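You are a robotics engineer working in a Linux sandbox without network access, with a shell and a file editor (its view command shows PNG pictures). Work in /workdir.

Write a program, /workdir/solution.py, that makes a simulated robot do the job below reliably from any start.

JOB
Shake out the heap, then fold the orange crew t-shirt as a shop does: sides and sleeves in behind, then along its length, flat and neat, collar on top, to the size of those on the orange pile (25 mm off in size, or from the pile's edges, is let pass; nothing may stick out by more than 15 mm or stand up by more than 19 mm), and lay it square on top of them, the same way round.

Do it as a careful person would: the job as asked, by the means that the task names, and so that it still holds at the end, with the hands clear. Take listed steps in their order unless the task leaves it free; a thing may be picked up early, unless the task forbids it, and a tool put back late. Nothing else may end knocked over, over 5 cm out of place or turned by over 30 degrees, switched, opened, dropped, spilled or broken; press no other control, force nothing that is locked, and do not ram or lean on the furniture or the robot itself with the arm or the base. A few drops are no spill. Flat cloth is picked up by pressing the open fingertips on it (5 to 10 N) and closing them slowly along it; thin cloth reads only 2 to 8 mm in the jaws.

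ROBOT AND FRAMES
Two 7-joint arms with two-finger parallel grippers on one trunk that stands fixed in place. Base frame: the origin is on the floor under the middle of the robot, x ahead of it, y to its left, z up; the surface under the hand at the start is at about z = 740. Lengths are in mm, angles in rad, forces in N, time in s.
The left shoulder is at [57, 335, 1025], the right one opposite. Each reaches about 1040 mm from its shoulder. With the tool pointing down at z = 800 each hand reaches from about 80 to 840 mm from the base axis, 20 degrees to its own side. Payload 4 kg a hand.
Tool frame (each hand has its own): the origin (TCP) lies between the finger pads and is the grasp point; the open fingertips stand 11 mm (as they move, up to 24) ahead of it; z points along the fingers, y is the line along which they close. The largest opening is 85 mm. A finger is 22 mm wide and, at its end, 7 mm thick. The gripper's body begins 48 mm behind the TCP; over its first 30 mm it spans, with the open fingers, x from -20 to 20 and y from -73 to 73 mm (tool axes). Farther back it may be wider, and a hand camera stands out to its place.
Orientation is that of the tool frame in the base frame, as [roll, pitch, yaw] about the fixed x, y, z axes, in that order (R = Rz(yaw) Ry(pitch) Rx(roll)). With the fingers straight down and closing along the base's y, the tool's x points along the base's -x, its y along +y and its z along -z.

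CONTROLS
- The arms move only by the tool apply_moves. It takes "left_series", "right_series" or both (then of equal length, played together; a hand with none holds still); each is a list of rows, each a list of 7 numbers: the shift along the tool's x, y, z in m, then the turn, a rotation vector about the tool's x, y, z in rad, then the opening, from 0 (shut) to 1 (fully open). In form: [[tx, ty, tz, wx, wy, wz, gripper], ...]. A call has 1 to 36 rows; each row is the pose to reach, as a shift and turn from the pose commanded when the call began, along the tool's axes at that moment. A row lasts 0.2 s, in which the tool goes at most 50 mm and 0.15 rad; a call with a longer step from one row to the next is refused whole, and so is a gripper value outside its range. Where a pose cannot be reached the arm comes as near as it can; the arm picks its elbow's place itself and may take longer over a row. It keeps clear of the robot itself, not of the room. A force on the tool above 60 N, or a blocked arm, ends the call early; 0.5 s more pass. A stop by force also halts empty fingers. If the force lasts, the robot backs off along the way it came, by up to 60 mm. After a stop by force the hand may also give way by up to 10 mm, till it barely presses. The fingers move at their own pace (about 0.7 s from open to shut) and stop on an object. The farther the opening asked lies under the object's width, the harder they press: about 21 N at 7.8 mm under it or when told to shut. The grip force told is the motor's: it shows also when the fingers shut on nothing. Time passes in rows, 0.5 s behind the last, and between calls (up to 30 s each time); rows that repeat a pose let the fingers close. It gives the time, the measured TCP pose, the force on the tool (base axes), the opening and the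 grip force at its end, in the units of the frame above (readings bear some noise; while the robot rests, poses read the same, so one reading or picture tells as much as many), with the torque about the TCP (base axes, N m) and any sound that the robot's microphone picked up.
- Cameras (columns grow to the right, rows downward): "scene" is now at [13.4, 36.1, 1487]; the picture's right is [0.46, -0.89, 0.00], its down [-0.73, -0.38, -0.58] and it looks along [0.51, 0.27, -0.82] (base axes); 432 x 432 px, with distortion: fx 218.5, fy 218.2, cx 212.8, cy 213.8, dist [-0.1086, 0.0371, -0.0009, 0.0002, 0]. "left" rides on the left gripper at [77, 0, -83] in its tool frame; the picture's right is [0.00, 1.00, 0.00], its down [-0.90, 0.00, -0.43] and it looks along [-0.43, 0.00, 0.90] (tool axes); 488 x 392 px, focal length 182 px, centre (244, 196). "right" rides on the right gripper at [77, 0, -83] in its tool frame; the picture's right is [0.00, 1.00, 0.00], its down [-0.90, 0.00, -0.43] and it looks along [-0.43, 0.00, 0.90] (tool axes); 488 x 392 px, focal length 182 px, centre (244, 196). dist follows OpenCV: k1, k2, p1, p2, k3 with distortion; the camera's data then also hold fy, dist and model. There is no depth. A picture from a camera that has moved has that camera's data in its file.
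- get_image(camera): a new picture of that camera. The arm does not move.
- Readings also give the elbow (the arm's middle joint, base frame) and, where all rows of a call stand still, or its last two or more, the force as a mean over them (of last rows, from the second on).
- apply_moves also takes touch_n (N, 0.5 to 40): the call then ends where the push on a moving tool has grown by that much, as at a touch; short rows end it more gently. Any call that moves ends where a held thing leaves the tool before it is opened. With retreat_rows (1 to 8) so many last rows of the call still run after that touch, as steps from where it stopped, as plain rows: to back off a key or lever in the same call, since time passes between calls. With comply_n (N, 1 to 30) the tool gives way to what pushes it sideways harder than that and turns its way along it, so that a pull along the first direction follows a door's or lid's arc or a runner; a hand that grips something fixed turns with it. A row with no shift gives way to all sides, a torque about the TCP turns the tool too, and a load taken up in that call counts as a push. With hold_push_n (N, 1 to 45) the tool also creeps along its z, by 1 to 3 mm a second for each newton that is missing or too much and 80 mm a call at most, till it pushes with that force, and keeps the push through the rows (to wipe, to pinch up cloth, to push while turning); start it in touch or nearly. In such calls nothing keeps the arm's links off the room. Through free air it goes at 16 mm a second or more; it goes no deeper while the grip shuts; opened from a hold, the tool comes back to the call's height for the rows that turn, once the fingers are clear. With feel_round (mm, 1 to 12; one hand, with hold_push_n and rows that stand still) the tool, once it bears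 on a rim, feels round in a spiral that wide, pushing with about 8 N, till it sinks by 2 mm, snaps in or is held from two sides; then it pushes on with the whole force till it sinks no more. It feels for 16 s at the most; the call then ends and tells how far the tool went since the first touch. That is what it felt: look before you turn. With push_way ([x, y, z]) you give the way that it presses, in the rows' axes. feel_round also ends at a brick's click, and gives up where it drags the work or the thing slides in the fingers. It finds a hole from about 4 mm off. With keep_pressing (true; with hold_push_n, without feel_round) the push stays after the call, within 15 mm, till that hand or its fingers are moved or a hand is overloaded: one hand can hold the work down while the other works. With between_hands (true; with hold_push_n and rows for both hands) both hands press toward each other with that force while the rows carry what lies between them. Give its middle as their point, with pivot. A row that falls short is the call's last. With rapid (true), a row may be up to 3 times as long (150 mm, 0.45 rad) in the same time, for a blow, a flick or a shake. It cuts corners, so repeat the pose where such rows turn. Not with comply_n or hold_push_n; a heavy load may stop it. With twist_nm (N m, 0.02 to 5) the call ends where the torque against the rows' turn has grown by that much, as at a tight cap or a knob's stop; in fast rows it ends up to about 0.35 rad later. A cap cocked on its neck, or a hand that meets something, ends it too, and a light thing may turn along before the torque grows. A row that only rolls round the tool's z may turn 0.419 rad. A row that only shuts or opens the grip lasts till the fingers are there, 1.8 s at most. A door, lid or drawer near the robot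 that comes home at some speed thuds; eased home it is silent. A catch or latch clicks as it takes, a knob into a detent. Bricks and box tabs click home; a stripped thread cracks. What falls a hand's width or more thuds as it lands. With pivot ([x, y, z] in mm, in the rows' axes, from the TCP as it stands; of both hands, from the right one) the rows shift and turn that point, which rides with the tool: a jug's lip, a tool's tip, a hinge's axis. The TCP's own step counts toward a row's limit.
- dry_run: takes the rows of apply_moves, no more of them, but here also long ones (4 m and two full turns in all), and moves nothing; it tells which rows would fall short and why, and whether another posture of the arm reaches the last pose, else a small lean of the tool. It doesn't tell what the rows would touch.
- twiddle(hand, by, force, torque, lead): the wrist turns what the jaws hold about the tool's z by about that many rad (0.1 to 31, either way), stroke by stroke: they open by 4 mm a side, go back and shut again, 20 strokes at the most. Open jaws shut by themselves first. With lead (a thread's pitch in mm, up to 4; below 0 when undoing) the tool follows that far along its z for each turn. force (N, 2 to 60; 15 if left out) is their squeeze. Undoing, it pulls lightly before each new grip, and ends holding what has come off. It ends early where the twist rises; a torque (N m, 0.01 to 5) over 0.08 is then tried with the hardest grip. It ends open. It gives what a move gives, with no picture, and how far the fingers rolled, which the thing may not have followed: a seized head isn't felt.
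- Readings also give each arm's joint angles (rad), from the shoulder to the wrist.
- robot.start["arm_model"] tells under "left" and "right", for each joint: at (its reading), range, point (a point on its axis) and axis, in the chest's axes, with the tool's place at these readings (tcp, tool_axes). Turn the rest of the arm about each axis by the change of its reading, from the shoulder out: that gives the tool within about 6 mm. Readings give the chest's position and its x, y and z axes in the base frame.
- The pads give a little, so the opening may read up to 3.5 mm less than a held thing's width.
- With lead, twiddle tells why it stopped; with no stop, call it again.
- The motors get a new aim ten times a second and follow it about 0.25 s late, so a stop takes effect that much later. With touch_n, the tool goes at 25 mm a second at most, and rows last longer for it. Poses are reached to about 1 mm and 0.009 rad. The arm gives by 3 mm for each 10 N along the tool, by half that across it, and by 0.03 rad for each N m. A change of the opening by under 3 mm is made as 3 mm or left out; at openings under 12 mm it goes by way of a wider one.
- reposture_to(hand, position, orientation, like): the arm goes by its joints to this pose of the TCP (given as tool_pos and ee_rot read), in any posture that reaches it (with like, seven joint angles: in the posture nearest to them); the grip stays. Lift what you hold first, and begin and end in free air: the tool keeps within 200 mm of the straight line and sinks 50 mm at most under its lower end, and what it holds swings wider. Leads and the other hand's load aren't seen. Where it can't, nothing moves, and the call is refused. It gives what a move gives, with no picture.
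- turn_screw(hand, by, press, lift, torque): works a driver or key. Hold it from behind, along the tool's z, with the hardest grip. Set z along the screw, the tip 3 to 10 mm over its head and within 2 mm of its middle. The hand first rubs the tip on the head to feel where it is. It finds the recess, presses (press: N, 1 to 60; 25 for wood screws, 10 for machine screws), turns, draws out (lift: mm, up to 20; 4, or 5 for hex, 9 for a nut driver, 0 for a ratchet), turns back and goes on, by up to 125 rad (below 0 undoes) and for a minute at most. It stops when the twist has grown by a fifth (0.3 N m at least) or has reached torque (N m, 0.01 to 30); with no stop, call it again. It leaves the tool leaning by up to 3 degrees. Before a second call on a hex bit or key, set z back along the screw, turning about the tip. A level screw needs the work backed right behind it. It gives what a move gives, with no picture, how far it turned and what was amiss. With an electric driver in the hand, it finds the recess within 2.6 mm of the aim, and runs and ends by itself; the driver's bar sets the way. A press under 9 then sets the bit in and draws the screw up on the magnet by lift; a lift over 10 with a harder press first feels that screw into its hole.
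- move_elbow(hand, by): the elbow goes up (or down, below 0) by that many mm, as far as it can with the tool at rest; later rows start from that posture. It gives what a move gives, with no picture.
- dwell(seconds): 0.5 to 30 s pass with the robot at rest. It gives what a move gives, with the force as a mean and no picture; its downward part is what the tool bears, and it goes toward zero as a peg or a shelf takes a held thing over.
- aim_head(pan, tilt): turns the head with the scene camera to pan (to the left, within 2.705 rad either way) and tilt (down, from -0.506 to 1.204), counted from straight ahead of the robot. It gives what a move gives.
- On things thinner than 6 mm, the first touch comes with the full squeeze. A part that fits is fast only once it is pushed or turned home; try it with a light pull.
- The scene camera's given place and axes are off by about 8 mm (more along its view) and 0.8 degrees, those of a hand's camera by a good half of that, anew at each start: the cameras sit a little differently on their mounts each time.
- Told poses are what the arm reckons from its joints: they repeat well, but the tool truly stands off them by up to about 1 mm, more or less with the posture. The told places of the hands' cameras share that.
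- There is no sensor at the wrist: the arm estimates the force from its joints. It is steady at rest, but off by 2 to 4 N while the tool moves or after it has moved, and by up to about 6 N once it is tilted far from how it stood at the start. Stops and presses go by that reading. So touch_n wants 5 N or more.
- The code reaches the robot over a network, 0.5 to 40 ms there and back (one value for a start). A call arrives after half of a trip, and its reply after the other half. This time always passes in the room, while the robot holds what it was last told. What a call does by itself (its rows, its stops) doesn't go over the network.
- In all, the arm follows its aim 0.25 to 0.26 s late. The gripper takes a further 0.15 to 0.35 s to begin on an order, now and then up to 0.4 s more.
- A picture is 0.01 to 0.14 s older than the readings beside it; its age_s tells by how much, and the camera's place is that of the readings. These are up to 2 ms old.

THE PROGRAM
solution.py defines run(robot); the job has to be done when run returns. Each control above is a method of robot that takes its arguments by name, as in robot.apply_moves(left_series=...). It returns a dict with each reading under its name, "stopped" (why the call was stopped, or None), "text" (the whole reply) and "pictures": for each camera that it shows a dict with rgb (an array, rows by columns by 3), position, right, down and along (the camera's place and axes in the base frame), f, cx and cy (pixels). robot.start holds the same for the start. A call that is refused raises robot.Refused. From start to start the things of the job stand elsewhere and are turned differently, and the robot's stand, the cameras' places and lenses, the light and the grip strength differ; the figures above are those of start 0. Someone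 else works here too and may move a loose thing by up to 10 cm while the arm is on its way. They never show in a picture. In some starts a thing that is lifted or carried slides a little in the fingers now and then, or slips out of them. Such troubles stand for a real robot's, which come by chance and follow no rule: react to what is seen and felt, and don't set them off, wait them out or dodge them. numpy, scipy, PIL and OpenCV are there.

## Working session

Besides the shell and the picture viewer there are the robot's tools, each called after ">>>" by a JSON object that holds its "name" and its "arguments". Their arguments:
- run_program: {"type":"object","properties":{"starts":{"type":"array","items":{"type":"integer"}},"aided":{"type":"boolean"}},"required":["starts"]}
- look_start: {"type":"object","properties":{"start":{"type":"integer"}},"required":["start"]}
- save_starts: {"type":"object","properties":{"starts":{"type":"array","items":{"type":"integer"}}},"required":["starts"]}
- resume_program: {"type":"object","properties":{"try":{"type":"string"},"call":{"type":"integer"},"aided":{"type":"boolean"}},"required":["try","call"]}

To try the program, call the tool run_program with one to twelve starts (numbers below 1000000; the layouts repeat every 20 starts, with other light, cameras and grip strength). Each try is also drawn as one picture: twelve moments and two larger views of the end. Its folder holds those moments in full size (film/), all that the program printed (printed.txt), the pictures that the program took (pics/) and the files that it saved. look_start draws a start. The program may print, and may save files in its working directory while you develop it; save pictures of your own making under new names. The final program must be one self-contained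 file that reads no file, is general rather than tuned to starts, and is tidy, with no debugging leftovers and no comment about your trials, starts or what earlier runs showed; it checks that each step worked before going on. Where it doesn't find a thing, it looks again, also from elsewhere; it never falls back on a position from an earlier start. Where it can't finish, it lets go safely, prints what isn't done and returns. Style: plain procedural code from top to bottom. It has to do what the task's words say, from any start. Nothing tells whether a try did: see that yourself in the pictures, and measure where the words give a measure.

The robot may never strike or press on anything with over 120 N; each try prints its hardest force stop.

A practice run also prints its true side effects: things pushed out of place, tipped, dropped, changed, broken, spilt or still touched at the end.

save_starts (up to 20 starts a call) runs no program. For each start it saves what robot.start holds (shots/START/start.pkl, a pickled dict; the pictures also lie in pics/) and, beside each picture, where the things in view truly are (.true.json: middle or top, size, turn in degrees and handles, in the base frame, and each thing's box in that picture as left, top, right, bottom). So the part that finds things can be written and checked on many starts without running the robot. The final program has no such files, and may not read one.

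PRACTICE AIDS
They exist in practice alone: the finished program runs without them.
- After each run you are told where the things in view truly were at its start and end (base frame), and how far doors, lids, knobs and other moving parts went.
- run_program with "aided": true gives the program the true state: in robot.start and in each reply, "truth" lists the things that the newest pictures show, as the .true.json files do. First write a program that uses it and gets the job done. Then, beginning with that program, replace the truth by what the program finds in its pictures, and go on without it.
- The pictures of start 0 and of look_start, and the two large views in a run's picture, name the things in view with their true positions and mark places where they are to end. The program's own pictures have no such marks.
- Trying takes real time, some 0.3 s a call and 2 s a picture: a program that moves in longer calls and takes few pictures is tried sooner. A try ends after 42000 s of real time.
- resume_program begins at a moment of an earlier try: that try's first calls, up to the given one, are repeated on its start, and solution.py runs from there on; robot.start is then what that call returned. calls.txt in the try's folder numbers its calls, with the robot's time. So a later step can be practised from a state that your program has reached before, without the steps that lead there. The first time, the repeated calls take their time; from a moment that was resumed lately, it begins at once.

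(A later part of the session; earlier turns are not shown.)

```bash
cd /workdir && wc -l src/*.py && cat src/a_head.py src/b_motion.py
```

```text
  126 src/a_head.py
  113 src/b_motion.py
  112 src/c_vision.py
  113 src/d_fit.py
  234 src/e_steps.py
  135 src/f_fold.py
   82 src/g_run.py
   63 src/z_dev.py
  978 total
"""Shake out the heaped t-shirt, fold it as a shop does and lay it on the pile."""

import cv2
import numpy as np
from scipy.ndimage import gaussian_filter1d
from scipy.spatial import cKDTree
from scipy.spatial.transform import Rotation

HANDS = ("left", "right")
OTHER = {"left": "right", "right": "left"}
SIDE = {"left": 1.0, "right": -1.0}
SHOULDER = {"left": np.array([57.0, 335.0, 1025.0]), "right": np.array([57.0, -335.0, 1025.0])}
HAND_LENGTH = 310.0  # from the wrist to the tool's origin
CAMERA_ON_HAND = np.array([77.0, 0.0, -83.0])
JAWS = 85.0
TABLE = 740.0
TABLE_EDGE = 245.0
UP = np.array([0.0, 0.0, 1.0])

state = {}  # the robot, its last reply, each hand's commanded pose, and the pile


class Setback(Exception):
    """A step did not work, so that the shirt has to be looked at afresh."""


# ---------------------------------------------------------------- geometry

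def unit(vector):
    vector = np.asarray(vector, float)
    return vector / max(np.linalg.norm(vector), 1e-9)


def heading(angle):
    return np.array([np.cos(angle), np.sin(angle)])


def angle_of(vector):
    return float(np.arctan2(vector[1], vector[0]))


def wrapped(angle):
    return (angle + np.pi) % (2 * np.pi) - np.pi


def distance(a, b):
    return float(np.linalg.norm(np.subtract(a, b)))


def at_height(spot, z):
    return np.array([spot[0], spot[1], z], float)


def turned(points, angle):
    c, s = np.cos(angle), np.sin(angle)
    return np.asarray(points, float) @ np.array([[c, s], [-s, c]])


def placed(frame, points):
    """Table places of points given in a flat frame."""
    return turned(points, frame["angle"]) + frame["origin"]


def unplaced(frame, points):
    return turned(np.asarray(points, float) - frame["origin"], -frame["angle"])


def rotation(vector):
    return Rotation.from_rotvec(vector).as_matrix()


def turn_between(first, second):
    return Rotation.from_matrix(first.T @ second).as_rotvec()


def azimuth(hand, point):
    return angle_of(np.asarray(point[:2]) - SHOULDER[hand][:2])


def pointing(yaw, lean=0.0, toward=None):
    """Fingers down with the tool's x at yaw, then leant toward a bearing (by default the yaw)."""
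    toward = yaw if toward is None else toward
    upright = rotation(yaw * UP) @ np.diag([1.0, -1.0, -1.0])
    return rotation(lean * np.array([np.sin(toward), -np.cos(toward), 0.0])) @ upright


def wrist_span(hand, point, axes):
    return distance(point - HAND_LENGTH * axes[:, 2], SHOULDER[hand])


def reaching(hand, point, yaw, toward, least=0.0, most=1.55, span=630.0):
    """The orientation with the least lean that keeps the wrist within an easy span."""
    choices = [pointing(yaw, lean, toward) for lean in np.arange(least, most + 0.01, 0.03)]
    return min(choices, key=lambda axes: max(wrist_span(hand, point, axes), span))


def in_air(hand, point, yaw=None, least=0.0):
    """A pose in free air, leaning away from the shoulder as far as the reach asks."""
    point, away = np.asarray(point, float), azimuth(hand, point)
    return {"at": point, "axes": reaching(hand, point, away if yaw is None else yaw, away, least)}


def tips_ahead(width):
    """How far the fingertips stand ahead of the tool's origin at an opening."""
    return 11 + 55 * (np.sqrt(1 - (0.652 - (JAWS - width) / 114) ** 2) - 0.758)


def table_axes(hand, spot, yaw, least=0.0):
    """An orientation with both fingertips level that reaches the spot, its yaw near the one asked."""
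    away, point = azimuth(hand, spot), at_height(spot, TABLE + 20)
    off = wrapped(2 * (yaw - away)) / 2
    for share in np.linspace(1, 0, 11):
        axes = reaching(hand, point, away + share * off, None, least, 1.05, 660.0)
        if wrist_span(hand, point, axes) < 705:
            break
    return axes


def within_reach(hand, spots, reach=975.0):
    spots = np.asarray(spots)
    return (np.linalg.norm(spots - SHOULDER[hand][:2], axis=-1) < reach) & (spots[..., 0] > TABLE_EDGE + 5)


def tips_on(spot, z, axes, width=5.0):
    """The pose in which the lowest edge of the fingertips is at height z over the spot."""
    return {"at": at_height(spot, z + 11 * abs(axes[2, 0])) - tips_ahead(width) * axes[:, 2], "axes": axes}


# ---------------------------------------------------------------- motion

def measured(hand):
    reply = state["reply"]
    return {"at": np.array(reply[hand + "_tool_pos"], float),
            "axes": Rotation.from_euler("xyz", reply[hand + "_ee_rot"]).as_matrix()}


def lag(hand, pose):
    """How far the hand is from a pose, in mm; a radian counts as 150 mm."""
    now = measured(hand)
    return max(distance(now["at"], pose["at"]), 150 * np.linalg.norm(turn_between(now["axes"], pose["axes"])))


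def note(reply):
    """Keep a reply; a hand that is not where it was sent goes on from where it is."""
    state["reply"] = reply
    for hand in HANDS:
        if lag(hand, state[hand]) > 8:
            state[hand].update(measured(hand))


def waypoints(legs, speed):
    """Cut legs into rows. A leg names, for either hand, a new place, axes or opening."""
    hands = [hand for hand in HANDS if any(hand in leg for leg in legs)]
    rows = {hand: [dict(state[hand])] for hand in hands}
    for leg in legs:
        starts = {hand: rows[hand][-1] for hand in hands}
        ends = {hand: {**starts[hand], **leg.get(hand, {})} for hand in hands}
        turns = {hand: turn_between(starts[hand]["axes"], ends[hand]["axes"]) for hand in hands}
        way = max(distance(starts[hand]["at"], ends[hand]["at"]) for hand in hands)
        turn = max(np.linalg.norm(turns[hand]) for hand in hands)
        count = int(np.ceil(max(leg.get("rows", 1), way / (0.2 * leg.get("speed", speed)), turn / 0.3)))
        for hand in hands:
            start, end = starts[hand], ends[hand]
            rows[hand] += [{"at": start["at"] + share * (end["at"] - start["at"]),
                            "axes": start["axes"] @ rotation(share * turns[hand]),
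                            "open": start["open"] + share * (end["open"] - start["open"])}
                           for share in np.arange(1, count + 1) / count]
    return {hand: rows[hand][1:] for hand in hands}


def play(rows, **options):
    """Send one call's rows."""
    series = {}
    for hand, poses in rows.items():
        at, axes = state[hand]["at"], state[hand]["axes"]
        series[hand + "_series"] = [[*(axes.T @ (pose["at"] - at) / 1000).tolist(),
                                     *turn_between(axes, pose["axes"]).tolist(),
                                     float(np.clip(pose["open"] / JAWS, 0, 1))] for pose in poses]
    try:
        reply = state["robot"].apply_moves(**series, **options)
    except state["robot"].Refused as refusal:
        raise Setback("a move was refused: %s" % refusal)
    for hand, poses in rows.items():
        state[hand] = dict(poses[-1])
    note(reply)
    trace(rows, reply)  # DEV
    if reply["stopped"] or not options.get("rapid"):
        for hand in rows:
            state[hand].update(measured(hand))
    if reply["stopped"] and "touch_n" not in options:
        raise Setback("a move was stopped: %s" % reply["stopped"])


def move(*legs, speed=450.0):
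    """Run legs without a halt, and make sure that the hands arrive."""
    rows = waypoints(legs, speed)
    goals = {hand: poses[-1] for hand, poses in rows.items()}
    for first in range(0, len(next(iter(rows.values()))), 36):
        play({hand: poses[first:first + 36] for hand, poses in rows.items()}, rapid=True)
    if max(lag(hand, goals[hand]) for hand in goals) > 10:
        play({hand: poses[:36] for hand, poses in waypoints([goals, {}], 250.0).items()}, rapid=True)
    if max(lag(hand, goals[hand]) for hand in goals) > 40:
        raise Setback("a hand could not get to its place")


def repose(hand, pose):
    """Take the arm to a pose by its joints, with the elbow up and the wrist untwisted."""
    easy = [-SIDE[hand] * azimuth(hand, pose["at"]), 0.3, 0.0, 1.3, 0.0, 1.1, 0.0]
    try:
        note(state["robot"].reposture_to(hand=hand, position=pose["at"].tolist(), like=easy,
                                         orientation=Rotation.from_matrix(pose["axes"]).as_euler("xyz").tolist()))
    except state["robot"].Refused as refusal:  # DEV
        log("REFUSED", refusal)  # DEV
    except state["robot"].Refused:
        pass
    state[hand].update(measured(hand))
    log("repose", hand, state["reply"][hand + "_joint angles"], state[hand]["at"])  # DEV


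def untwist(hand):
    """Bring back an arm that has wound itself toward the end of a joint's range."""
    joints = state["reply"][hand + "_joint angles"]
    if abs(joints[2]) > 1.3 or abs(joints[4]) > 1.7:
        repose(hand, state[hand])


def shifted(hands, shift):
    return {hand: {"at": state[hand]["at"] + shift} for hand in hands}


def holds(hand):
    return state[hand]["open"] == 0 and state["reply"][hand + "_gripper_width"] > 1.0


def carry(hands, *legs, speed=450.0):
    """Move, and make sure that these hands still hold the cloth."""
    move(*legs, speed=speed)
    if not all(holds(hand) for hand in hands):
        raise Setback("the cloth slipped from the fingers")
```

```bash
cd /workdir && cat src/c_vision.py src/d_fit.py
```

```text
# ---------------------------------------------------------------- pictures

CELL = 3.0
GRID = np.stack(np.meshgrid(np.arange(150, 1050, CELL), np.arange(-620, 840, CELL), indexing="ij"), -1)
ORANGE = 0.19


def snap(camera):
    """A picture, with how orange each pixel is and which pixels the hand's open fingers leave free."""
    reply = state["robot"].get_image(camera=camera)
    trace_truth(camera, reply)  # DEV
    return prepared(reply["pictures"][camera], camera)


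def prepared(picture, camera):
    colour = cv2.GaussianBlur(picture["rgb"].astype(np.float32), (0, 0), 0.6)
    rows, columns = np.indices(colour.shape[:2])
    below, aside = rows - picture["cy"], np.abs(columns - picture["cx"])
    free = (below < 22 + 0.4 * np.maximum(aside - 115, 0)) | ((aside < 48) & (below < 105)) | (camera == "scene")
    return {**picture, "free": free.astype(np.float32),
            "orange": (colour[..., 0] - colour[..., 2]) / (colour.sum(-1) + 20)}


def pixels(picture, points):
    """Columns and rows at which points appear; off the picture for those that do not."""
    ray = np.asarray(points, float) - picture["position"]
    depth = np.maximum(ray @ picture["along"], 1.0)
    x, y = ray @ picture["right"] / depth, ray @ picture["down"] / depth
    r2 = x * x + y * y
    k1, k2, p1, p2, k3 = picture["dist"] if picture.get("dist") is not None else np.zeros(5)
    gain = 1 + k1 * r2 + k2 * r2 ** 2 + k3 * r2 ** 3
    column = picture["cx"] + picture["f"] * (x * gain + 2 * p1 * x * y + p2 * (r2 + 2 * x * x))
    row = picture["cy"] + picture.get("fy", picture["f"]) * (y * gain + p1 * (r2 + 2 * y * y) + 2 * p2 * x * y)
    return [np.where((depth < 20) | (r2 > 3.5), -9, value).astype(np.float32) for value in (column, row)]


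def orange_at(pictures, points):
    """How orange a grid of points looks in the first picture that shows each; zero where none does."""
    orange = np.zeros(points.shape[:2], np.float32)
    for picture in reversed(pictures):
        place = pixels(picture, points)
        shown = cv2.remap(picture["free"], *place, cv2.INTER_LINEAR) > 0.99
        orange = np.where(shown, cv2.remap(picture["orange"], *place, cv2.INTER_LINEAR), orange)
    return orange


def patches(orange, places, smallest):
    """The orange patches of a grid: outline, area, middle and the places of the lettering on each."""
    cell = distance(places[0, 0], places[0, 1])
    level = max(ORANGE, 0.5 * np.median(orange[orange > ORANGE])) if np.any(orange > ORANGE) else ORANGE
    mask = cv2.morphologyEx((orange > level).astype(np.uint8), cv2.MORPH_OPEN, np.ones((3, 3), np.uint8))
    found = []
    for contour in cv2.findContours(mask, cv2.RETR_EXTERNAL, cv2.CHAIN_APPROX_NONE)[0]:
        filled = cv2.fillPoly(np.zeros_like(mask), [contour], 1)
        if filled.sum() * cell ** 2 > smallest:
            inner = cv2.erode(filled, np.ones((9, 9), np.uint8)) > 0
            pale = inner & (orange < 0.8 * np.median(orange[filled > 0]))
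            found.append({"outline": places[contour[:, 0, 1], contour[:, 0, 0]], "area": filled.sum() * cell ** 2,
                          "middle": places[filled > 0].mean(0), "lettering": places[pale]})
    return found


def level_grid(z):
    return np.concatenate([GRID, np.full(GRID.shape[:2] + (1,), z)], -1)


def shirt_in(pictures, z=TABLE + 4):
    """The shirt as it lies on the table, told apart from the pile."""
    orange = orange_at(pictures, level_grid(z))
    orange[np.all(np.abs(unplaced(state["pile"], GRID)) < state["pile"]["size"] / 2 + [25, 20], -1)] = 0
    found = [patch for patch in patches(orange, GRID, 4000) if patch["outline"][:, 1].max() > state["pile"]["origin"][1] + 100]
    if not found:
        raise Setback("the shirt is not to be seen on the table")
    return max(found, key=lambda patch: patch["area"])


def hanging_in(picture, below, across):
    """The cloth that hangs in the upright plane through a point, as (offset along across, height)."""
    places = np.stack(np.meshgrid(np.arange(-520, 520, 4.0), np.arange(TABLE - 120, below[2] + 40, 4.0), indexing="ij"), -1)
    points = at_height(below, 0) + places[..., :1] * at_height(across, 0) + places[..., 1:] * UP
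    orange = orange_at([picture], points)
    ray = points - picture["position"]
    for z in (TABLE, state["pile"]["top"]):
        behind = picture["position"][:2] + ray[..., :2] * (z - picture["position"][2]) / np.minimum(ray[..., 2:], -1)
        orange[np.all(np.abs(unplaced(state["pile"], behind)) < state["pile"]["size"] / 2 + 25, -1)] = 0
    found = [patch for patch in patches(orange, places, 9000) if patch["outline"][:, 1].max() > below[2] - 300]
    if not found:
        raise Setback("no cloth hangs from the hands")
    return max(found, key=lambda patch: patch["area"])


def rectangle_of(outline):
    """The frame of an oblong patch: its middle, the bearing of its long side and its size."""
    corners = cv2.boxPoints(cv2.minAreaRect(outline.astype(np.float32))).astype(float)
    long_side = max(corners[1] - corners[0], corners[2] - corners[1], key=np.linalg.norm)
    frame = {"origin": corners.mean(0), "angle": wrapped(2 * angle_of(long_side)) / 2}
    for _ in range(3):
        local = unplaced(frame, outline)
        half = np.ptp(local, axis=0) / 2
        sides = [np.polyfit(*local[(np.abs(local[:, 0]) < 0.7 * half[0]) & (s * local[:, 1] > 0)].T, 1) for s in (-1, 1)]
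        frame = {"origin": placed(frame, [(local[:, 0].min() + local[:, 0].max()) / 2, (sides[0][1] + sides[1][1]) / 2]),
                 "angle": frame["angle"] + (sides[0][0] + sides[1][0]) / 2}
    return {**frame, "size": np.array([2 * half[0], sides[1][1] - sides[0][1]])}


def tip_of(outline, direction, inset):
    """A place to pinch, just inside the outline's farthest point in a direction."""
    tip = outline[np.argmax(outline @ direction)]
    near = outline[np.linalg.norm(outline - tip, axis=1) < 50]
    return tip - inset * unit(unit(tip - near.mean(0)) + 0.5 * np.asarray(direction))


# ---------------------------------------------------------------- the shirt's pattern

# Half the outline of the shirt lying flat, as (across from the middle, up from the hem).
HALF_PATTERN = np.array([(0, 656), (25, 657), (50, 662), (75, 673), (140, 641), (210, 616), (371, 515),
                         (298, 391), (250, 398), (243, 0), (0, 0)], float)
PATTERN = np.vstack([HALF_PATTERN[::-1], HALF_PATTERN[1:-1] * [-1, 1]])
HALF_WIDTH, LENGTH, LETTERING = 243.0, 673.0, 457.0


def resample(polygon, step, smooth=7.0):
    """Evenly spaced points round a closed polygon, and their outward normals."""
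    closed = np.vstack([polygon, polygon[:1]]).astype(float)
    along = np.r_[0, np.cumsum(np.linalg.norm(np.diff(closed, axis=0), axis=1))]
    marks = np.linspace(0, along[-1], max(int(along[-1] / step), 8), endpoint=False)
    points = np.stack([np.interp(marks, along, closed[:, k]) for k in (0, 1)], 1)
    tangent = gaussian_filter1d(points, smooth / step, axis=0, order=1, mode="wrap")
    normals = np.sign(cv2.contourArea(points.astype(np.float32), True)) * tangent[:, ::-1] * [1, -1]
    return points, normals / (np.linalg.norm(normals, axis=1, keepdims=True) + 1e-9)


EDGE, EDGE_NORMALS = resample(PATTERN, 10)
EDGE_WEIGHT = np.where(EDGE[:, 1] < 380, 0.55, np.where(np.abs(EDGE[:, 0]) < 90, 2.0, 1.2))


def settle(fit, rim, normals, tree):
    """Slide and turn the pattern onto a rim, noting how well each point of its edge is met."""
    for width in (24, 18, 14, 12, 10, 10, 10):
        points = placed(fit, EDGE)
        far, i = tree.query(np.hstack([points, 22 * turned(EDGE_NORMALS, fit["angle"])]))
        fit["met"] = np.exp(-0.5 * (far / width) ** 2)
        weight = fit["met"] + 1e-6
        middle = weight @ points / weight.sum()
        arm = points - middle
        rows = np.c_[normals[i], (arm[:, 0] * normals[i, 1] - arm[:, 1] * normals[i, 0]) / 200]
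        gap = ((rim[i] - points) * normals[i]).sum(1)
        step = np.linalg.solve(rows.T @ (rows * weight[:, None]) + 0.3 * np.eye(3), rows.T @ (gap * weight))
        fit["origin"] = turned(fit["origin"] - middle, step[2] / 200) + middle + step[:2]
        fit["angle"] += step[2] / 200
    return fit


def depth_in(polygon, points):
    """How far each point lies inside the polygon; below zero outside."""
    polygon = np.asarray(polygon, np.float32)
    return np.array([cv2.pointPolygonTest(polygon, (float(x), float(y)), True) for x, y in points])


def filling(outline, step):
    low = outline.min(0)
    mask = np.zeros(((outline.max(0) - low) / step).astype(int) + 2, np.uint8)
    cv2.fillPoly(mask, [np.round((outline - low) / step).astype(np.int32)[:, ::-1]], 1)
    return np.argwhere(mask) * step + low


def best_spot(shirt, frame, hand, direction, margin, reach=1005.0):
    """The place that the hand reaches, a margin inside the outline, that lies farthest in a direction of the frame."""
    places = filling(shirt["outline"], CELL)
    places = places[(cKDTree(shirt["outline"]).query(places)[0] > margin) & within_reach(hand, places, reach)]
    if not len(places):
        raise Setback("the shirt is out of reach")
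    local = unplaced(frame, places)
    return local[np.argmax(local @ direction)]


def fit_pattern(shirt):
    """The pose of the pattern that explains most of the outline of a partly open shirt."""
    rim, normals = resample(shirt["outline"], 4)
    tree = cKDTree(np.hstack([rim, 22 * normals]))
    guesses = []
    for angle in np.arange(0, 2 * np.pi, 0.07):
        i, j = np.nonzero(turned(EDGE_NORMALS, angle) @ normals[::2].T > 0.94)
        cells = np.round((rim[::2][j] - turned(EDGE - [0, LETTERING], angle)[i]) / 12).astype(int)
        low = cells.min(0)
        votes = np.zeros(cells.max(0) - low + 1, np.float32)
        np.add.at(votes, tuple((cells - low).T), EDGE_WEIGHT[i])
        votes = cv2.GaussianBlur(votes, (0, 0), 0.9)
        best = np.unravel_index(votes.argmax(), votes.shape)
        guesses.append((votes.max(), angle, (best + low) * 12.0 - turned([0, LETTERING], angle)))
    inner = filling(shirt["outline"], 15)
    fits = []
    for _, angle, origin in sorted(guesses, key=lambda guess: -guess[0])[:36]:
        fit = settle({"angle": angle, "origin": origin}, rim, normals, tree)
        spill = np.mean(depth_in(PATTERN, unplaced(fit, inner)) < -15)
        in_band = np.all(np.abs(unplaced(fit, shirt["lettering"]) - [0, LETTERING]) < [110, 40], axis=1)
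        fit["ink"] = in_band.sum() * CELL ** 2
        fit["score"] = 10 * fit["met"] @ EDGE_WEIGHT - 2500 * spill + min(fit["ink"] / 8, 150)
        fits.append(fit)
    return max(fits, key=lambda fit: fit["score"])


def share_met(fit, across, up):
    """How well the shirt follows the pattern's edge within a range across and a range up."""
    part = (EDGE[:, 0] >= min(across)) & (EDGE[:, 0] <= max(across)) & (EDGE[:, 1] >= up[0]) & (EDGE[:, 1] <= up[1])
    return float(fit["met"][part].mean())


def edge_line(local, side, up):
    """Slope and offset of the outline's left (side 1) or right (-1) edge within a range up."""
    levels = np.linspace(*up, 12)
    bands = [side * local[np.abs(local[:, 1] - level) < 8, 0] for level in levels]
    if not all(len(band) for band in bands):
        raise Setback("the shirt has lost its shape")
    return np.polyfit(levels, [side * band.max() for band in bands], 1)


def edge_at(local, across, sense):
    """How far up (sense 1) or down (-1) the outline reaches at a place across."""
    near = local[np.abs(local[:, 0] - across) < 12, 1]
    if not len(near):
        raise Setback("the shirt has lost its shape")
    return sense * np.max(sense * near)
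```

```bash
cd /workdir && cat src/e_steps.py
```

```text
# ---------------------------------------------------------------- handling cloth

LAYER = 2.0
PARKED = {"left": (480, 660, 1150), "right": (420, -340, 1200)}


def camera_over(hand, spot, z, yaw=None, lean=0.42):
    """The pose, with open jaws, that puts the hand's camera at a height over a spot."""
    axes = pointing(azimuth(hand, spot) if yaw is None else yaw, lean)
    return {"at": at_height(spot, z) - axes @ CAMERA_ON_HAND, "axes": axes, "open": JAWS}


def look():
    """Take the empty hands up, and find the shirt with their cameras."""
    poses = {"left": camera_over("left", (400, 380), 1400, 0.0, 0.36), "right": camera_over("right", (400, 60), 1300, 0.7)}
    poses = {hand: poses[hand] for hand in HANDS if not holds(hand)}
    move(poses, {}, speed=650.0)
    shirt = shirt_in([snap(hand) for hand in poses])
    for hand in poses:
        untwist(hand)
    return shirt


def pressing(hand, spot, level, axes, width, force):
    """The pose in which fingertips that have just been set down at a level press with about a force."""
    excess = state["reply"][hand + "_wrist_force"][2] - force
    return tips_on(spot, max(level + np.clip(excess / 3.3, -3.0, 10.0), TABLE + 1.0) - 1.0, axes, width)


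def press_and_shut(spots, axes, width, layers, force):
    """Set the open fingertips on the cloth, close them along it and lift a little."""
    level = TABLE + LAYER * layers - 2.5
    above = {hand: {**tips_on(spots[hand], level + 70, axes[hand], width), "open": width} for hand in spots}
    above.update({hand: in_air(hand, PARKED[hand]) for hand in HANDS if hand not in spots and not holds(hand)})
    move(above, {}, {**{hand: tips_on(spots[hand], level, axes[hand], width) for hand in spots}, "speed": 200.0}, speed=650.0)
    down = {hand: {**pressing(hand, spots[hand], level, axes[hand], width / 2, force), "open": 0.6 * width} for hand in spots}
    lifted = {hand: {"at": down[hand]["at"] + 25 * UP} for hand in spots}
    move(down, {hand: {"open": 0.0} for hand in spots}, *[{}] * VARIANT["wait"], lifted)


def pinch(spots, yaws, inward, width=46.0, layers=2, force=8.0, lean=0.0, tilt=0.0, turn=0.0):
    """Pinch the cloth at a spot for each hand; a hand that misses tries again farther in.

    With a tilt, the outer finger stands lower than the inner one.
    """
    axes = {hand: table_axes(hand, spots[hand], yaws[hand], lean) @ rotation(turn * UP) for hand in spots}
    for hand in spots:
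        closing = axes[hand][:, 1] * np.sign(axes[hand][:2, 1] @ (inward - spots[hand]))
        axes[hand] = rotation(tilt * np.cross(closing, UP)) @ axes[hand]
    for deeper in (0, 16):
        empty = {hand: spots[hand] + deeper * unit(inward - spots[hand]) for hand in spots if not holds(hand)}
        if empty:
            log("pinch", empty, width + deeper)  # DEV
            press_and_shut(empty, axes, min(width + deeper, JAWS), layers, force)
    if not all(holds(hand) for hand in spots):
        let_go(list(spots))
        raise Setback("the fingers closed on nothing")


def let_go(hands, away=(0.0, 0.0), width=40.0):
    """Open the jaws where they are, and take them up clear of the cloth."""
    move({hand: {"open": width} for hand in hands}, shifted(hands, at_height(away, 4)), shifted(hands, at_height(away, 100)), speed=300.0)


def spread_out(hands, level, width=52.0):
    """Let go by opening the fingertips while they press, which draws the pinched cloth flat again."""
    spots = {hand: fingertips(hand)[:2] for hand in hands}
    move({hand: tips_on(spots[hand], level, state[hand]["axes"]) for hand in hands}, speed=150.0)
    down = {hand: pressing(hand, spots[hand], level, state[hand]["axes"], width / 2, 6.0) for hand in hands}
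    move(down, {hand: {"open": width} for hand in hands}, {hand: {"at": down[hand]["at"] + 100 * UP} for hand in hands}, speed=300.0)


def shake(hands, times):
    carry(hands, *[shifted(hands, -110 * UP), shifted(hands, 0 * UP)] * times, {"rows": 2}, speed=600.0)


def abreast(middle, z, span, bearing):
    """Both hands in the air, span apart, across a bearing."""
    poses = {hand: in_air(hand, at_height(middle + SIDE[hand] * span / 2 * heading(bearing + np.pi / 2), z + 20), bearing + state["yaws"][hand])
             for hand in HANDS}
    return {hand: {**pose, "at": pose["at"] - 20 * UP - tips_ahead(5) * pose["axes"][:, 2]} for hand, pose in poses.items()}


def fingertips(hand):
    return state[hand]["at"] + tips_ahead(5) * state[hand]["axes"][:, 2]


def hands_apart():
    return distance(fingertips("left"), fingertips("right"))


# ---------------------------------------------------------------- shaking out

HANGING_HEIGHT = 1545.0
# For each hand: where it lets the shirt hang, the way it then draws it, and where the other hand waits.
DRAWING = {"left": ((590, 100), 1.6, (480, -260)), "right": ((450, 255), -0.42, (520, 640))}


def take_lowest_point(hand):
    """Hang and shake the shirt from one hand, trail it onto the table, and pinch its end with the other.

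    Gives the length of cloth between the hands.
    """
    other = OTHER[hand]
    spot, bearing, aside = DRAWING[hand]
    spot, way = np.array(spot, float), heading(bearing)
    legs = [shifted([hand], 80 * UP), {hand: in_air(hand, at_height(spot, 1150)), other: in_air(other, at_height(aside, 1080))}]
    if holds(other):
        legs += [{other: {"open": JAWS}}]
    carry([hand], *legs, {hand: in_air(hand, at_height(spot, HANGING_HEIGHT))}, speed=600.0)
    for arm in HANDS:
        untwist(arm)
    shake([hand], 2)
    picture = snap("scene")
    across = heading(angle_of(spot - picture["position"][:2]) + np.pi / 2)
    length = np.clip(HANGING_HEIGHT - hanging_in(picture, state[hand]["at"], across)["outline"][:, 1].min(), 380, 740)
    log("hang", hand, length)  # DEV
    for again in (False, True):
        trail = [{hand: in_air(hand, at_height(spot + gone * way, TABLE + length - sunk))} for gone, sunk in ((50, 5), (200, 80), (420, 175))]
        trail[-1][other] = camera_over(other, spot + 185 * way - 110 * heading(azimuth(other, spot)), 1140)
        back = [{other: in_air(other, at_height(aside, 1080))}, {hand: in_air(hand, at_height(spot, TABLE + length + 150)), "rows": 7}]
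        carry([hand], *back * again, *trail, {}, speed=400.0)
        tip = tip_of(shirt_in([snap(other)])["outline"], -way, 18)
        trailing = distance(tip, fingertips(hand)[:2])
        length = fingertips(hand)[2] - TABLE + 0.65 * trailing
        log("trail", trailing, length)  # DEV
        if trailing > 130:
            break
        length -= 70
    if not within_reach(other, tip) or trailing < 100:
        raise Setback("the end of the shirt is out of reach")
    how = VARIANT["tip"] if other == "left" else "A"
    state["yaws"][other] = np.pi / 2 if how == "B" else 0.0
    if how == "C":
        pinch({other: tip + 6 * way}, {other: bearing + np.pi / 2}, tip + 100 * way, width=50.0)
    elif how == "B":
        move({other: {"axes": pointing(1.2)}}, speed=650.0)
        pinch({other: tip}, {other: bearing - 0.25}, tip + 100 * way, width=50.0, turn=np.pi)
    else:
        pinch({other: tip}, {other: bearing}, tip + 100 * way, width=50.0)
    return length


def raise_between(slack, taut):
    """Lift the shirt between both hands, stretch it from a slack span till it pulls, and shake it.

    Gives the span, and how far the shirt hangs down.
    """
    middle, z = np.array([540.0, 340.0]), 1430.0
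    carry(HANDS, shifted(HANDS, 70 * UP), abreast(middle, 1130, min(slack, hands_apart() + 100), 0.0),
          abreast(middle, z, slack, 0.0), {}, speed=550.0)
    play(waypoints([abreast(middle, z, taut, 0.0)], 50.0), touch_n=6.0)
    span = hands_apart() - 14 * bool(state["reply"]["stopped"])
    log("span", slack, taut, span)  # DEV
    wide, low = abreast(middle, z, span, 0.0), abreast(middle, z - 110, span, 0.0)
    carry(HANDS, wide, low, wide, low, wide, {"rows": 2}, speed=600.0)
    return span, z - hanging_in(snap("scene"), at_height(middle, z), np.array([0.0, 1.0]))["outline"][:, 1].min()


def lay_down(span, depth):
    """Lower the hanging shirt till it touches and draw it out flat, turning so that its collar comes near.

    The left hand lets go; the right one holds on, just above the pile's height.
    """
    anchor, reach = np.array([370.0, 590.0]), min(depth, 430)
    course = [(-50, depth + 35, -0.15), (-35, depth - 10, -0.18), (55, depth - 40, -0.35),
              (0.5 * reach, 0.55 * depth, -0.58), (reach - 110, 125, -0.6), (reach, 62, -0.6)]
    legs = [abreast(anchor + gone * heading(bearing) - 138 * heading(bearing + np.pi / 2), TABLE + height, span, bearing)
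            for gone, height, bearing in course]
    corner = legs[-1]["left"]["at"][:2] + tips_ahead(5) * legs[-1]["left"]["axes"][:2, 2]
    legs[-1]["left"] = tips_on(corner, TABLE + 25, table_axes("left", corner, state["yaws"]["left"] - 0.6))
    carry(HANDS, {**legs[0], "rows": 7}, {"rows": 2})
    peek("lay")  # DEV
    carry(HANDS, *legs[1:-1], {**legs[-1], "speed": 250.0}, speed=350.0)
    spread_out(["left"], TABLE + 5)


def lay_from_far_ends(hand):
    """From a hold at any point, find far ends of the shirt by hanging it, and lay it out between two of them."""
    for _ in range(3):
        length = take_lowest_point(hand)
        hand = OTHER[hand]
        if length > 610:
            break
    span, depth = raise_between(min(length - 60, 650), min(length + 110, 720))
    log("depth", depth)  # DEV
    lay_down(span, np.clip(depth, 300, 620))


def take_with(hand, spot, inward):
    other = OTHER[hand]
    move({other: in_air(other, PARKED[other]), hand: in_air(hand, at_height(spot, 1000))}, speed=650.0)
    pinch({hand: spot}, {hand: angle_of(spot - inward)}, inward, width=50.0, layers=3)
    state["yaws"][hand] = 0.0


def take_anywhere(shirt, bearing=None):
    """Pinch the outline where it lies toward a bearing, or else where it sticks out farthest."""
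    rim = np.array([point for point in shirt["outline"] if any(within_reach(hand, point) for hand in HANDS)])
    if not len(rim):
        raise Setback("the shirt is out of reach")
    rays = rim - shirt["middle"]
    lengths = np.linalg.norm(rays, axis=1)
    best = np.argmax(lengths if bearing is None else rays @ heading(bearing) / lengths)
    spot = tip_of(rim[np.linalg.norm(rim - rim[best], axis=1) < 60], unit(rays[best]), 20)
    take_with("right" if distance(spot, SHOULDER["right"][:2]) < 880 else "left", spot, shirt["middle"])


def lies_on_diagonal(shirt, fit):
    """Whether the shirt lies flat and face down, but for one corner of the hem that is folded over its back."""
    if fit["score"] < 850 or fit["ink"] > 300 or abs(wrapped(fit["angle"] - np.pi / 2 - 0.12)) > 0.3 or not holds("right"):
        return False
    crease = edge_line(unplaced(fit, shirt["outline"]), -1, (120, 380))
    log("crease", crease, np.polyval(crease, 247), unplaced(fit, fingertips("right")[:2]))  # DEV
    return abs(np.polyval(crease, 247)) < 45 and abs(crease[0] + 1.04) < 0.25


def shake_out():
    """Open the shirt out until it lies on its diagonal; gives the pattern's place."""
    while True:
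        held = [hand for hand in HANDS if holds(hand)]
        if held:
            lay_from_far_ends(held[0])
        shirt = look()
        fit = fit_pattern(shirt)
        log_fit(fit, shirt)  # DEV
        if lies_on_diagonal(shirt, fit) or held and MOCK:
            return fit
        check_time()
        if not holds("right"):
            state["tries"] += 1
            take_anywhere(shirt, None if shirt["area"] < 100000 else np.pi + 0.9 * (-1) ** state["tries"])
```

```bash
cd /workdir && cat src/f_fold.py src/g_run.py src/z_dev.py
```

```text
# ---------------------------------------------------------------- folding

FOLD_ALLOWANCE = 11.0  # a fold's roll takes up cloth, so that it ends this far inside its mirror line
FLAP_TIP = np.array([226.0, 466.0])  # where the hem's corner lies when the shirt is folded on its diagonal


def swing_over(targets, arch, top, axes=None):
    """Carry what the hands hold in a low arch to a target for each, and set it down at a height."""
    starts = {hand: fingertips(hand)[:2] for hand in targets}
    first = {hand: state[hand]["axes"] for hand in targets}
    last = {hand: first[hand] if wrist_span(hand, at_height(targets[hand], TABLE + 20), first[hand]) < 690
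            else table_axes(hand, targets[hand], azimuth(hand, targets[hand])) for hand in targets}
    last.update(axes or {})
    legs = []
    for phase in np.linspace(0, np.pi, 11)[1:]:
        share = (1 - np.cos(phase)) / 2
        legs.append({hand: tips_on(starts[hand] + share * (targets[hand] - starts[hand]),
                                   TABLE + top + arch * distance(targets[hand], starts[hand]) / 2 * np.sin(phase),
                                   first[hand] @ rotation(share * turn_between(first[hand], last[hand]))) for hand in targets})
    carry(list(targets), *legs, {}, speed=400.0)


def release(hands, layers, away):
    if VARIANT["release"] == "spread":
        spread_out(hands, TABLE + LAYER * layers + 1)
    else:
        move({hand: tips_on(fingertips(hand), TABLE + LAYER * layers + 5, state[hand]["axes"]) for hand in hands}, speed=150.0)
        let_go(hands, 38 * np.asarray(away), 24.0)


def mirrored(point, line):
    return np.array([2 * line - point[0], point[1]])


def open_flap(fit):
    """Turn the folded corner of the hem out, so that the shirt lies open; the left hand keeps it.

    Gives the place in the pattern that it holds.
    """
    inset = VARIANT["inset"]
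    spot = placed(fit, FLAP_TIP - inset * np.array([0.65, 0.76]))
    pinch({"left": spot}, {"left": 1.6}, placed(fit, [0, 247]), width=VARIANT["flapw"], layers=4 + VARIANT["light"], force=8.0 - 4 * VARIANT["light"])
    point = np.array([inset * 0.7 - HALF_WIDTH, inset * 0.7])
    target = placed(fit, point + [7, 7])
    swing_over({"left": target}, 0.9, 16, {"left": table_axes("left", target, azimuth("left", target))})
    peek("open")  # DEV
    return point


def fold_right_side(fit, corner):
    """Fold the side whose sleeve and corner the hands hold onto the back."""
    line = -state["pile"]["size"][1] / 2 - FOLD_ALLOWANCE
    sleeve = unplaced(fit, fingertips("right")[:2])
    targets = {"left": placed(fit, mirrored(corner, line) - [8, 0]), "right": placed(fit, mirrored(sleeve, line))}
    move(shifted(["right"], 15 * UP))
    swing_over(targets, 0.8, 26, {"right": table_axes("right", targets["right"], 0.5)})
    release(HANDS, 4.5, heading(fit["angle"]))


def fold_left_side(shirt, fit):
    """Fold the other side onto the back, so that the strip is as wide as the pile."""
    width = state["pile"]["size"][1]
    other = edge_line(unplaced(fit, shirt["outline"]), -1, (70, 560))
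    points = {"right": best_spot(shirt, fit, "right", [1, 0.5], 20), "left": best_spot(shirt, fit, "left", [1, -1], 20)}
    lines = {hand: width / 2 + FOLD_ALLOWANCE + 0.6 * (np.polyval(other, points[hand][1]) + width / 2) for hand in HANDS}
    log("side", points, lines, np.polyval(other, [0, 600]))  # DEV
    if any(points[hand][0] - lines[hand] < 25 for hand in HANDS):
        raise Setback("a side does not lie out for folding")
    spots = {hand: placed(fit, points[hand]) for hand in HANDS}
    pinch(spots, {hand: azimuth(hand, spots[hand]) for hand in HANDS}, placed(fit, [0, 300]), width=40.0)
    swing_over({hand: placed(fit, mirrored(points[hand], lines[hand]) + [8, 0]) for hand in HANDS}, 0.8, 26)
    release(HANDS, 5, -heading(fit["angle"]))


def strip_in(shirt, fit):
    """The pattern's frame, set square on the folded shirt, and the outline in it."""
    local = unplaced(fit, shirt["outline"])
    low, high = local[:, 1].min(), local[:, 1].max()
    sides = np.array([edge_line(local, side, (low + 50, high - 80)) for side in (-1, 1)])
    log("strip", [[np.polyval(line, v) for v in (low, high)] for line in sides], low, high)  # DEV
    middle = sides.mean(0)
    frame = {"origin": placed(fit, [middle[1], 0]), "angle": fit["angle"] - middle[0]}
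    return frame, unplaced(frame, shirt["outline"])


def fold_length(shirt, fit):
    """Fold the hem up over the back, so that the packet is as long as those on the pile."""
    frame, local = strip_in(shirt, fit)
    crease = local[:, 1].max() - state["pile"]["size"][0] - FOLD_ALLOWANCE - 6
    half, bearing = VARIANT["hem"], frame["angle"] - np.pi / 2
    hem = np.median([edge_at(local, across, -1) for across in range(-100, 101, 25)])
    points = {hand: np.array([SIDE[hand] * half, max(edge_at(local, SIDE[hand] * min(half, 110), -1), hem) + 20]) for hand in HANDS}
    spots = {hand: placed(frame, points[hand]) for hand in HANDS}
    pinch(spots, {hand: azimuth(hand, spots[hand]) for hand in HANDS}, placed(frame, [0, 300]), width=50.0, layers=VARIANT["heml"])
    swing_over({hand: placed(frame, [points[hand][0], 2 * crease - points[hand][1]]) for hand in HANDS}, 0.85, 40,
               {"left": pointing(bearing - 0.5, 0.1), "right": pointing(bearing + 0.6, 0.4)})
    release(HANDS, 9, -heading(bearing))


def holding(middle, z, bearing, half, yaws):
    """Both hands with their fingertips to either side of a point, across a bearing."""
    poses = {}
    for hand in HANDS:
        tips = at_height(middle + SIDE[hand] * half * heading(bearing + np.pi / 2), z)
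        axes = in_air(hand, tips, bearing + yaws[hand])["axes"]
        poses[hand] = {"at": tips - tips_ahead(5) * axes[:, 2], "axes": axes}
    return poses


def lift_onto_pile(shirt, fit):
    """Lift the packet by its fold, and lay it on the pile with its front up and its collar away."""
    pile = state["pile"]
    frame, local = strip_in(shirt, fit)
    half, across = VARIANT["grip"], VARIANT["across"]
    points = {hand: np.array([SIDE[hand] * half, edge_at(local, SIDE[hand] * half, -1) + (18 if across else 24)]) for hand in HANDS}
    length = np.ptp(local[:, 1]) - 15
    spots = {hand: placed(frame, points[hand]) for hand in HANDS}
    start, bearing = np.mean(list(spots.values()), axis=0), frame["angle"] - np.pi / 2
    pinch(spots, {hand: bearing - SIDE[hand] * (1.45 if across else 0.1) for hand in HANDS}, shirt["middle"],
          width=64.0 if across else 50.0, layers=VARIANT["foldl"], lean=0.2, tilt=0.1 * across)
    yaws = {hand: angle_of(state[hand]["axes"][:, 0]) - bearing for hand in HANDS}
    clear = pile["top"] + length + 35
    way = -length * heading(bearing)
    rising = [holding(start + 0.7 * (1 - np.cos(phase)) * way, TABLE + 25 + length * np.sin(phase), bearing, half, yaws)
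              for phase in (0.4, 0.8, 1.2, 1.57)]
    far, near = pile["size"][0] / 2 + VARIANT["beyond"], -pile["size"][0] / 2 + 22
    carry(HANDS, *rising, holding(start + 0.5 * way, clear, bearing, half, yaws),
          holding(placed(pile, [far, 0]), clear, pile["angle"], half, yaws), {"rows": 2}, speed=350.0)
    peek("over pile")  # DEV
    course = [(far, length + 5), (far - 40, length - 25), (far - 120, length - 100), (near + 120, 135), (near + 40, 60), (near, 24)]
    carry(HANDS, *[holding(placed(pile, [along, 0]), pile["top"] + height, pile["angle"], half, yaws) for along, height in course], {}, speed=250.0)
    peek("on pile")  # DEV
    let_go(HANDS, -22 * heading(pile["angle"]), 50.0)


# ---------------------------------------------------------------- the job

def check_time():
    if state["reply"]["clock"] > TIME_LIMIT:
        raise TimeoutError


def find_pile():
    """Find the pile with the right hand's camera, and look at it again from straight above."""
    spot = np.array([480.0, -230.0])
    for _ in range(2):
        move({"right": camera_over("right", spot, 1270, 0.0)}, {}, speed=650.0)
        found = patches(orange_at([snap("right")], level_grid(TABLE + 32)), GRID, 50000)
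        pile = rectangle_of(min(found, key=lambda patch: patch["middle"][1])["outline"])
        spot, last = pile["origin"] - [150, 0], spot
        if distance(spot, last) < 70:
            break
    state["pile"] = {"origin": placed(pile, [6, 0]), "angle": pile["angle"], "size": pile["size"] + [16, 10], "top": TABLE + 39}
    log("pile", state["pile"])  # DEV


def free_hands(keep_one=False):
    """Set down what the hands hold, and open them. A single hand that holds the shirt up may keep it."""
    held = [hand for hand in HANDS if holds(hand) and state[hand]["at"][2] > TABLE + 120]
    if keep_one and len(held) == 1:
        return let_go([OTHER[held[0]]])
    try:
        if len(held) == 2:
            span = min(hands_apart(), 500)
            move(abreast(np.array([450.0, 330.0]), 1100, span, 0.0), abreast(np.array([700.0, 330.0]), TABLE + 110, span, 0.0))
        elif held:
            hand, other = held[0], OTHER[held[0]]
            move(shifted([other], 60 * UP), {other: in_air(other, at_height(DRAWING[hand][2], 1080)), hand: in_air(hand, [480, 280, 1300])},
                 {hand: in_air(hand, [620, 280, TABLE + 130])})
    except Setback:
        pass
    let_go(HANDS)


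def begin(robot):
    state.update(robot=robot, reply=robot.start, tries=0, yaws={"left": 0.0, "right": 0.0})
    for hand in HANDS:
        state[hand] = {**measured(hand), "open": JAWS}
    unwound = {hand: azimuth(hand, state[hand]["at"]) - SIDE[hand] * robot.start[hand + "_joint angles"][6] / 2 for hand in HANDS}
    move({hand: {"at": state[hand]["at"] + 60 * UP, "axes": pointing(unwound[hand])} for hand in HANDS},
         {"left": camera_over("left", (560, 480), 1250), "right": camera_over("right", (480, -230), 1270, 0.0)}, speed=650.0)
    note(robot.aim_head(pan=0.3, tilt=0.6))
    find_pile()


def fold_and_lay(fit):
    fold_right_side(fit, open_flap(fit))
    state["folding"] = True  # DEV
    shirt = look()
    rim, normals = resample(shirt["outline"], 4)
    fit = settle(fit, rim, normals, cKDTree(np.hstack([rim, 22 * normals])))
    log_fit(fit, shirt)  # DEV
    fold_left_side(shirt, fit)
    fold_length(look(), fit)
    lift_onto_pile(look(), fit)
    finale()  # DEV


def run(robot):
    begin(robot)
    setbacks = 0
    while True:
        try:
            if setbacks:
                free_hands(keep_one=setbacks % 2 == 1)
            fold_and_lay(shake_out())
            return
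        except Setback as setback:
            log("SETBACK", setback)  # DEV
            setbacks += 1
            if setbacks > 12 or state.get('folding'):
                return
        except TimeoutError:
            print("out of time")
            return


import os, re, time
START = int(re.findall(r"\d+", os.getcwd())[-1])
TIME_LIMIT = float(os.environ.get("TL", 75))
MOCK = "/local/" in os.getcwd()
K = int(os.environ.get("VAR", START)) % 12
VARIANT = dict(tip="ABC"[K % 3], wait=K // 6, inset=(35, 48)[K % 2], light=K // 2 % 2, flapw=(40.0, 32.0)[K // 4 % 2],
               release=("spread", "comb")[(K + K // 4) % 2], hem=(105, 128)[K // 2 % 2], heml=(4, 3)[K // 2 % 2],
               grip=(80, 110, 100)[K // 4], across=(1, 1, 0)[K // 4], foldl=(6, 4)[K % 2], beyond=(10, 35)[K // 2 % 2])
LOG = open("log.txt", "w", buffering=1)


def brief(x):
    if isinstance(x, dict):
        return "{" + " ".join("%s=%s" % (k, brief(v)) for k, v in x.items()) + "}"
    if isinstance(x, (np.ndarray, list, tuple)):
        return "[" + ",".join(brief(v) for v in x) + "]"
    return ("%.0f" if abs(x) > 8 else "%.2f") % x if isinstance(x, (float, np.floating)) else str(x)


def log(*a):
    print("%.1f" % state["reply"]["clock"], *[brief(x) for x in a], file=LOG)


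def trace(rows, r):
    import inspect
    who = [f.function for f in inspect.stack()[2:7] if f.function not in ("move", "carry", "<module>")][:2]
    log("  .", "<".join(who), len(next(iter(rows.values()))), *["| %s %s F%s w%.1f lag%.0f q%s" % (h[0], brief(r[h + "_tool_pos"]), np.round(r[h + "_wrist_force"]).astype(int).tolist(), r[h + "_gripper_width"], lag(h, rows[h][-1]), np.round(r[h + "_joint angles"], 1).tolist()) for h in rows], r["stopped"] or "")
    state.setdefault("tape", []).append({h: [(p["at"].tolist(), p["axes"].tolist(), p["open"]) for p in v] for h, v in rows.items()})
    if "/local/" in os.getcwd():
        import json
        json.dump(state["tape"], open("tape.json", "w"))


def trace_truth(camera, r):
    t = r.get("truth") or []
    t = t["things"] if isinstance(t, dict) else t
    log("  pic", camera, *[{k: v for k, v in th.items() if k not in ("name", "box")} for th in t if camera != "right" or state.get("all") if th["name"].startswith("orange") or state.get("all")])


def log_fit(fit, shirt):
    log("FIT", dict(score=fit["score"], origin=fit["origin"], angle=wrapped(fit["angle"]), ink=fit["ink"], face=fit.get("face"), area=shirt["area"] / 1000, neck=share_met(fit, (-85, 85), (600, 700)),
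                    sh=[share_met(fit, (s * 85, s * 200), (600, 700)) for s in (-1, 1)], sl=[share_met(fit, (s * 200, s * 400), (380, 700)) for s in (-1, 1)],
                    side=[share_met(fit, (s * 235, s * 260), (30, 370)) for s in (-1, 1)], hem=[share_met(fit, (s * 150, s * 250), (0, 100)) for s in (-1, 1)]))


def peek(tag, both=False):
    log(tag)
    snap("scene")


def profile(tag):
    log(tag)
    state["all"] = tag == "end"
    snap("scene")


def finale():
    pile = state["pile"]
    move({"left": camera_over("left", pile["origin"] + [-60, 400], 1000, -1.3, 0.75), "right": camera_over("right", pile["origin"] - [120, 0], 1200, 0.0)}, {}, speed=650.0)
    state["all"] = True
    snap("left"), snap("right"), snap("scene")
```

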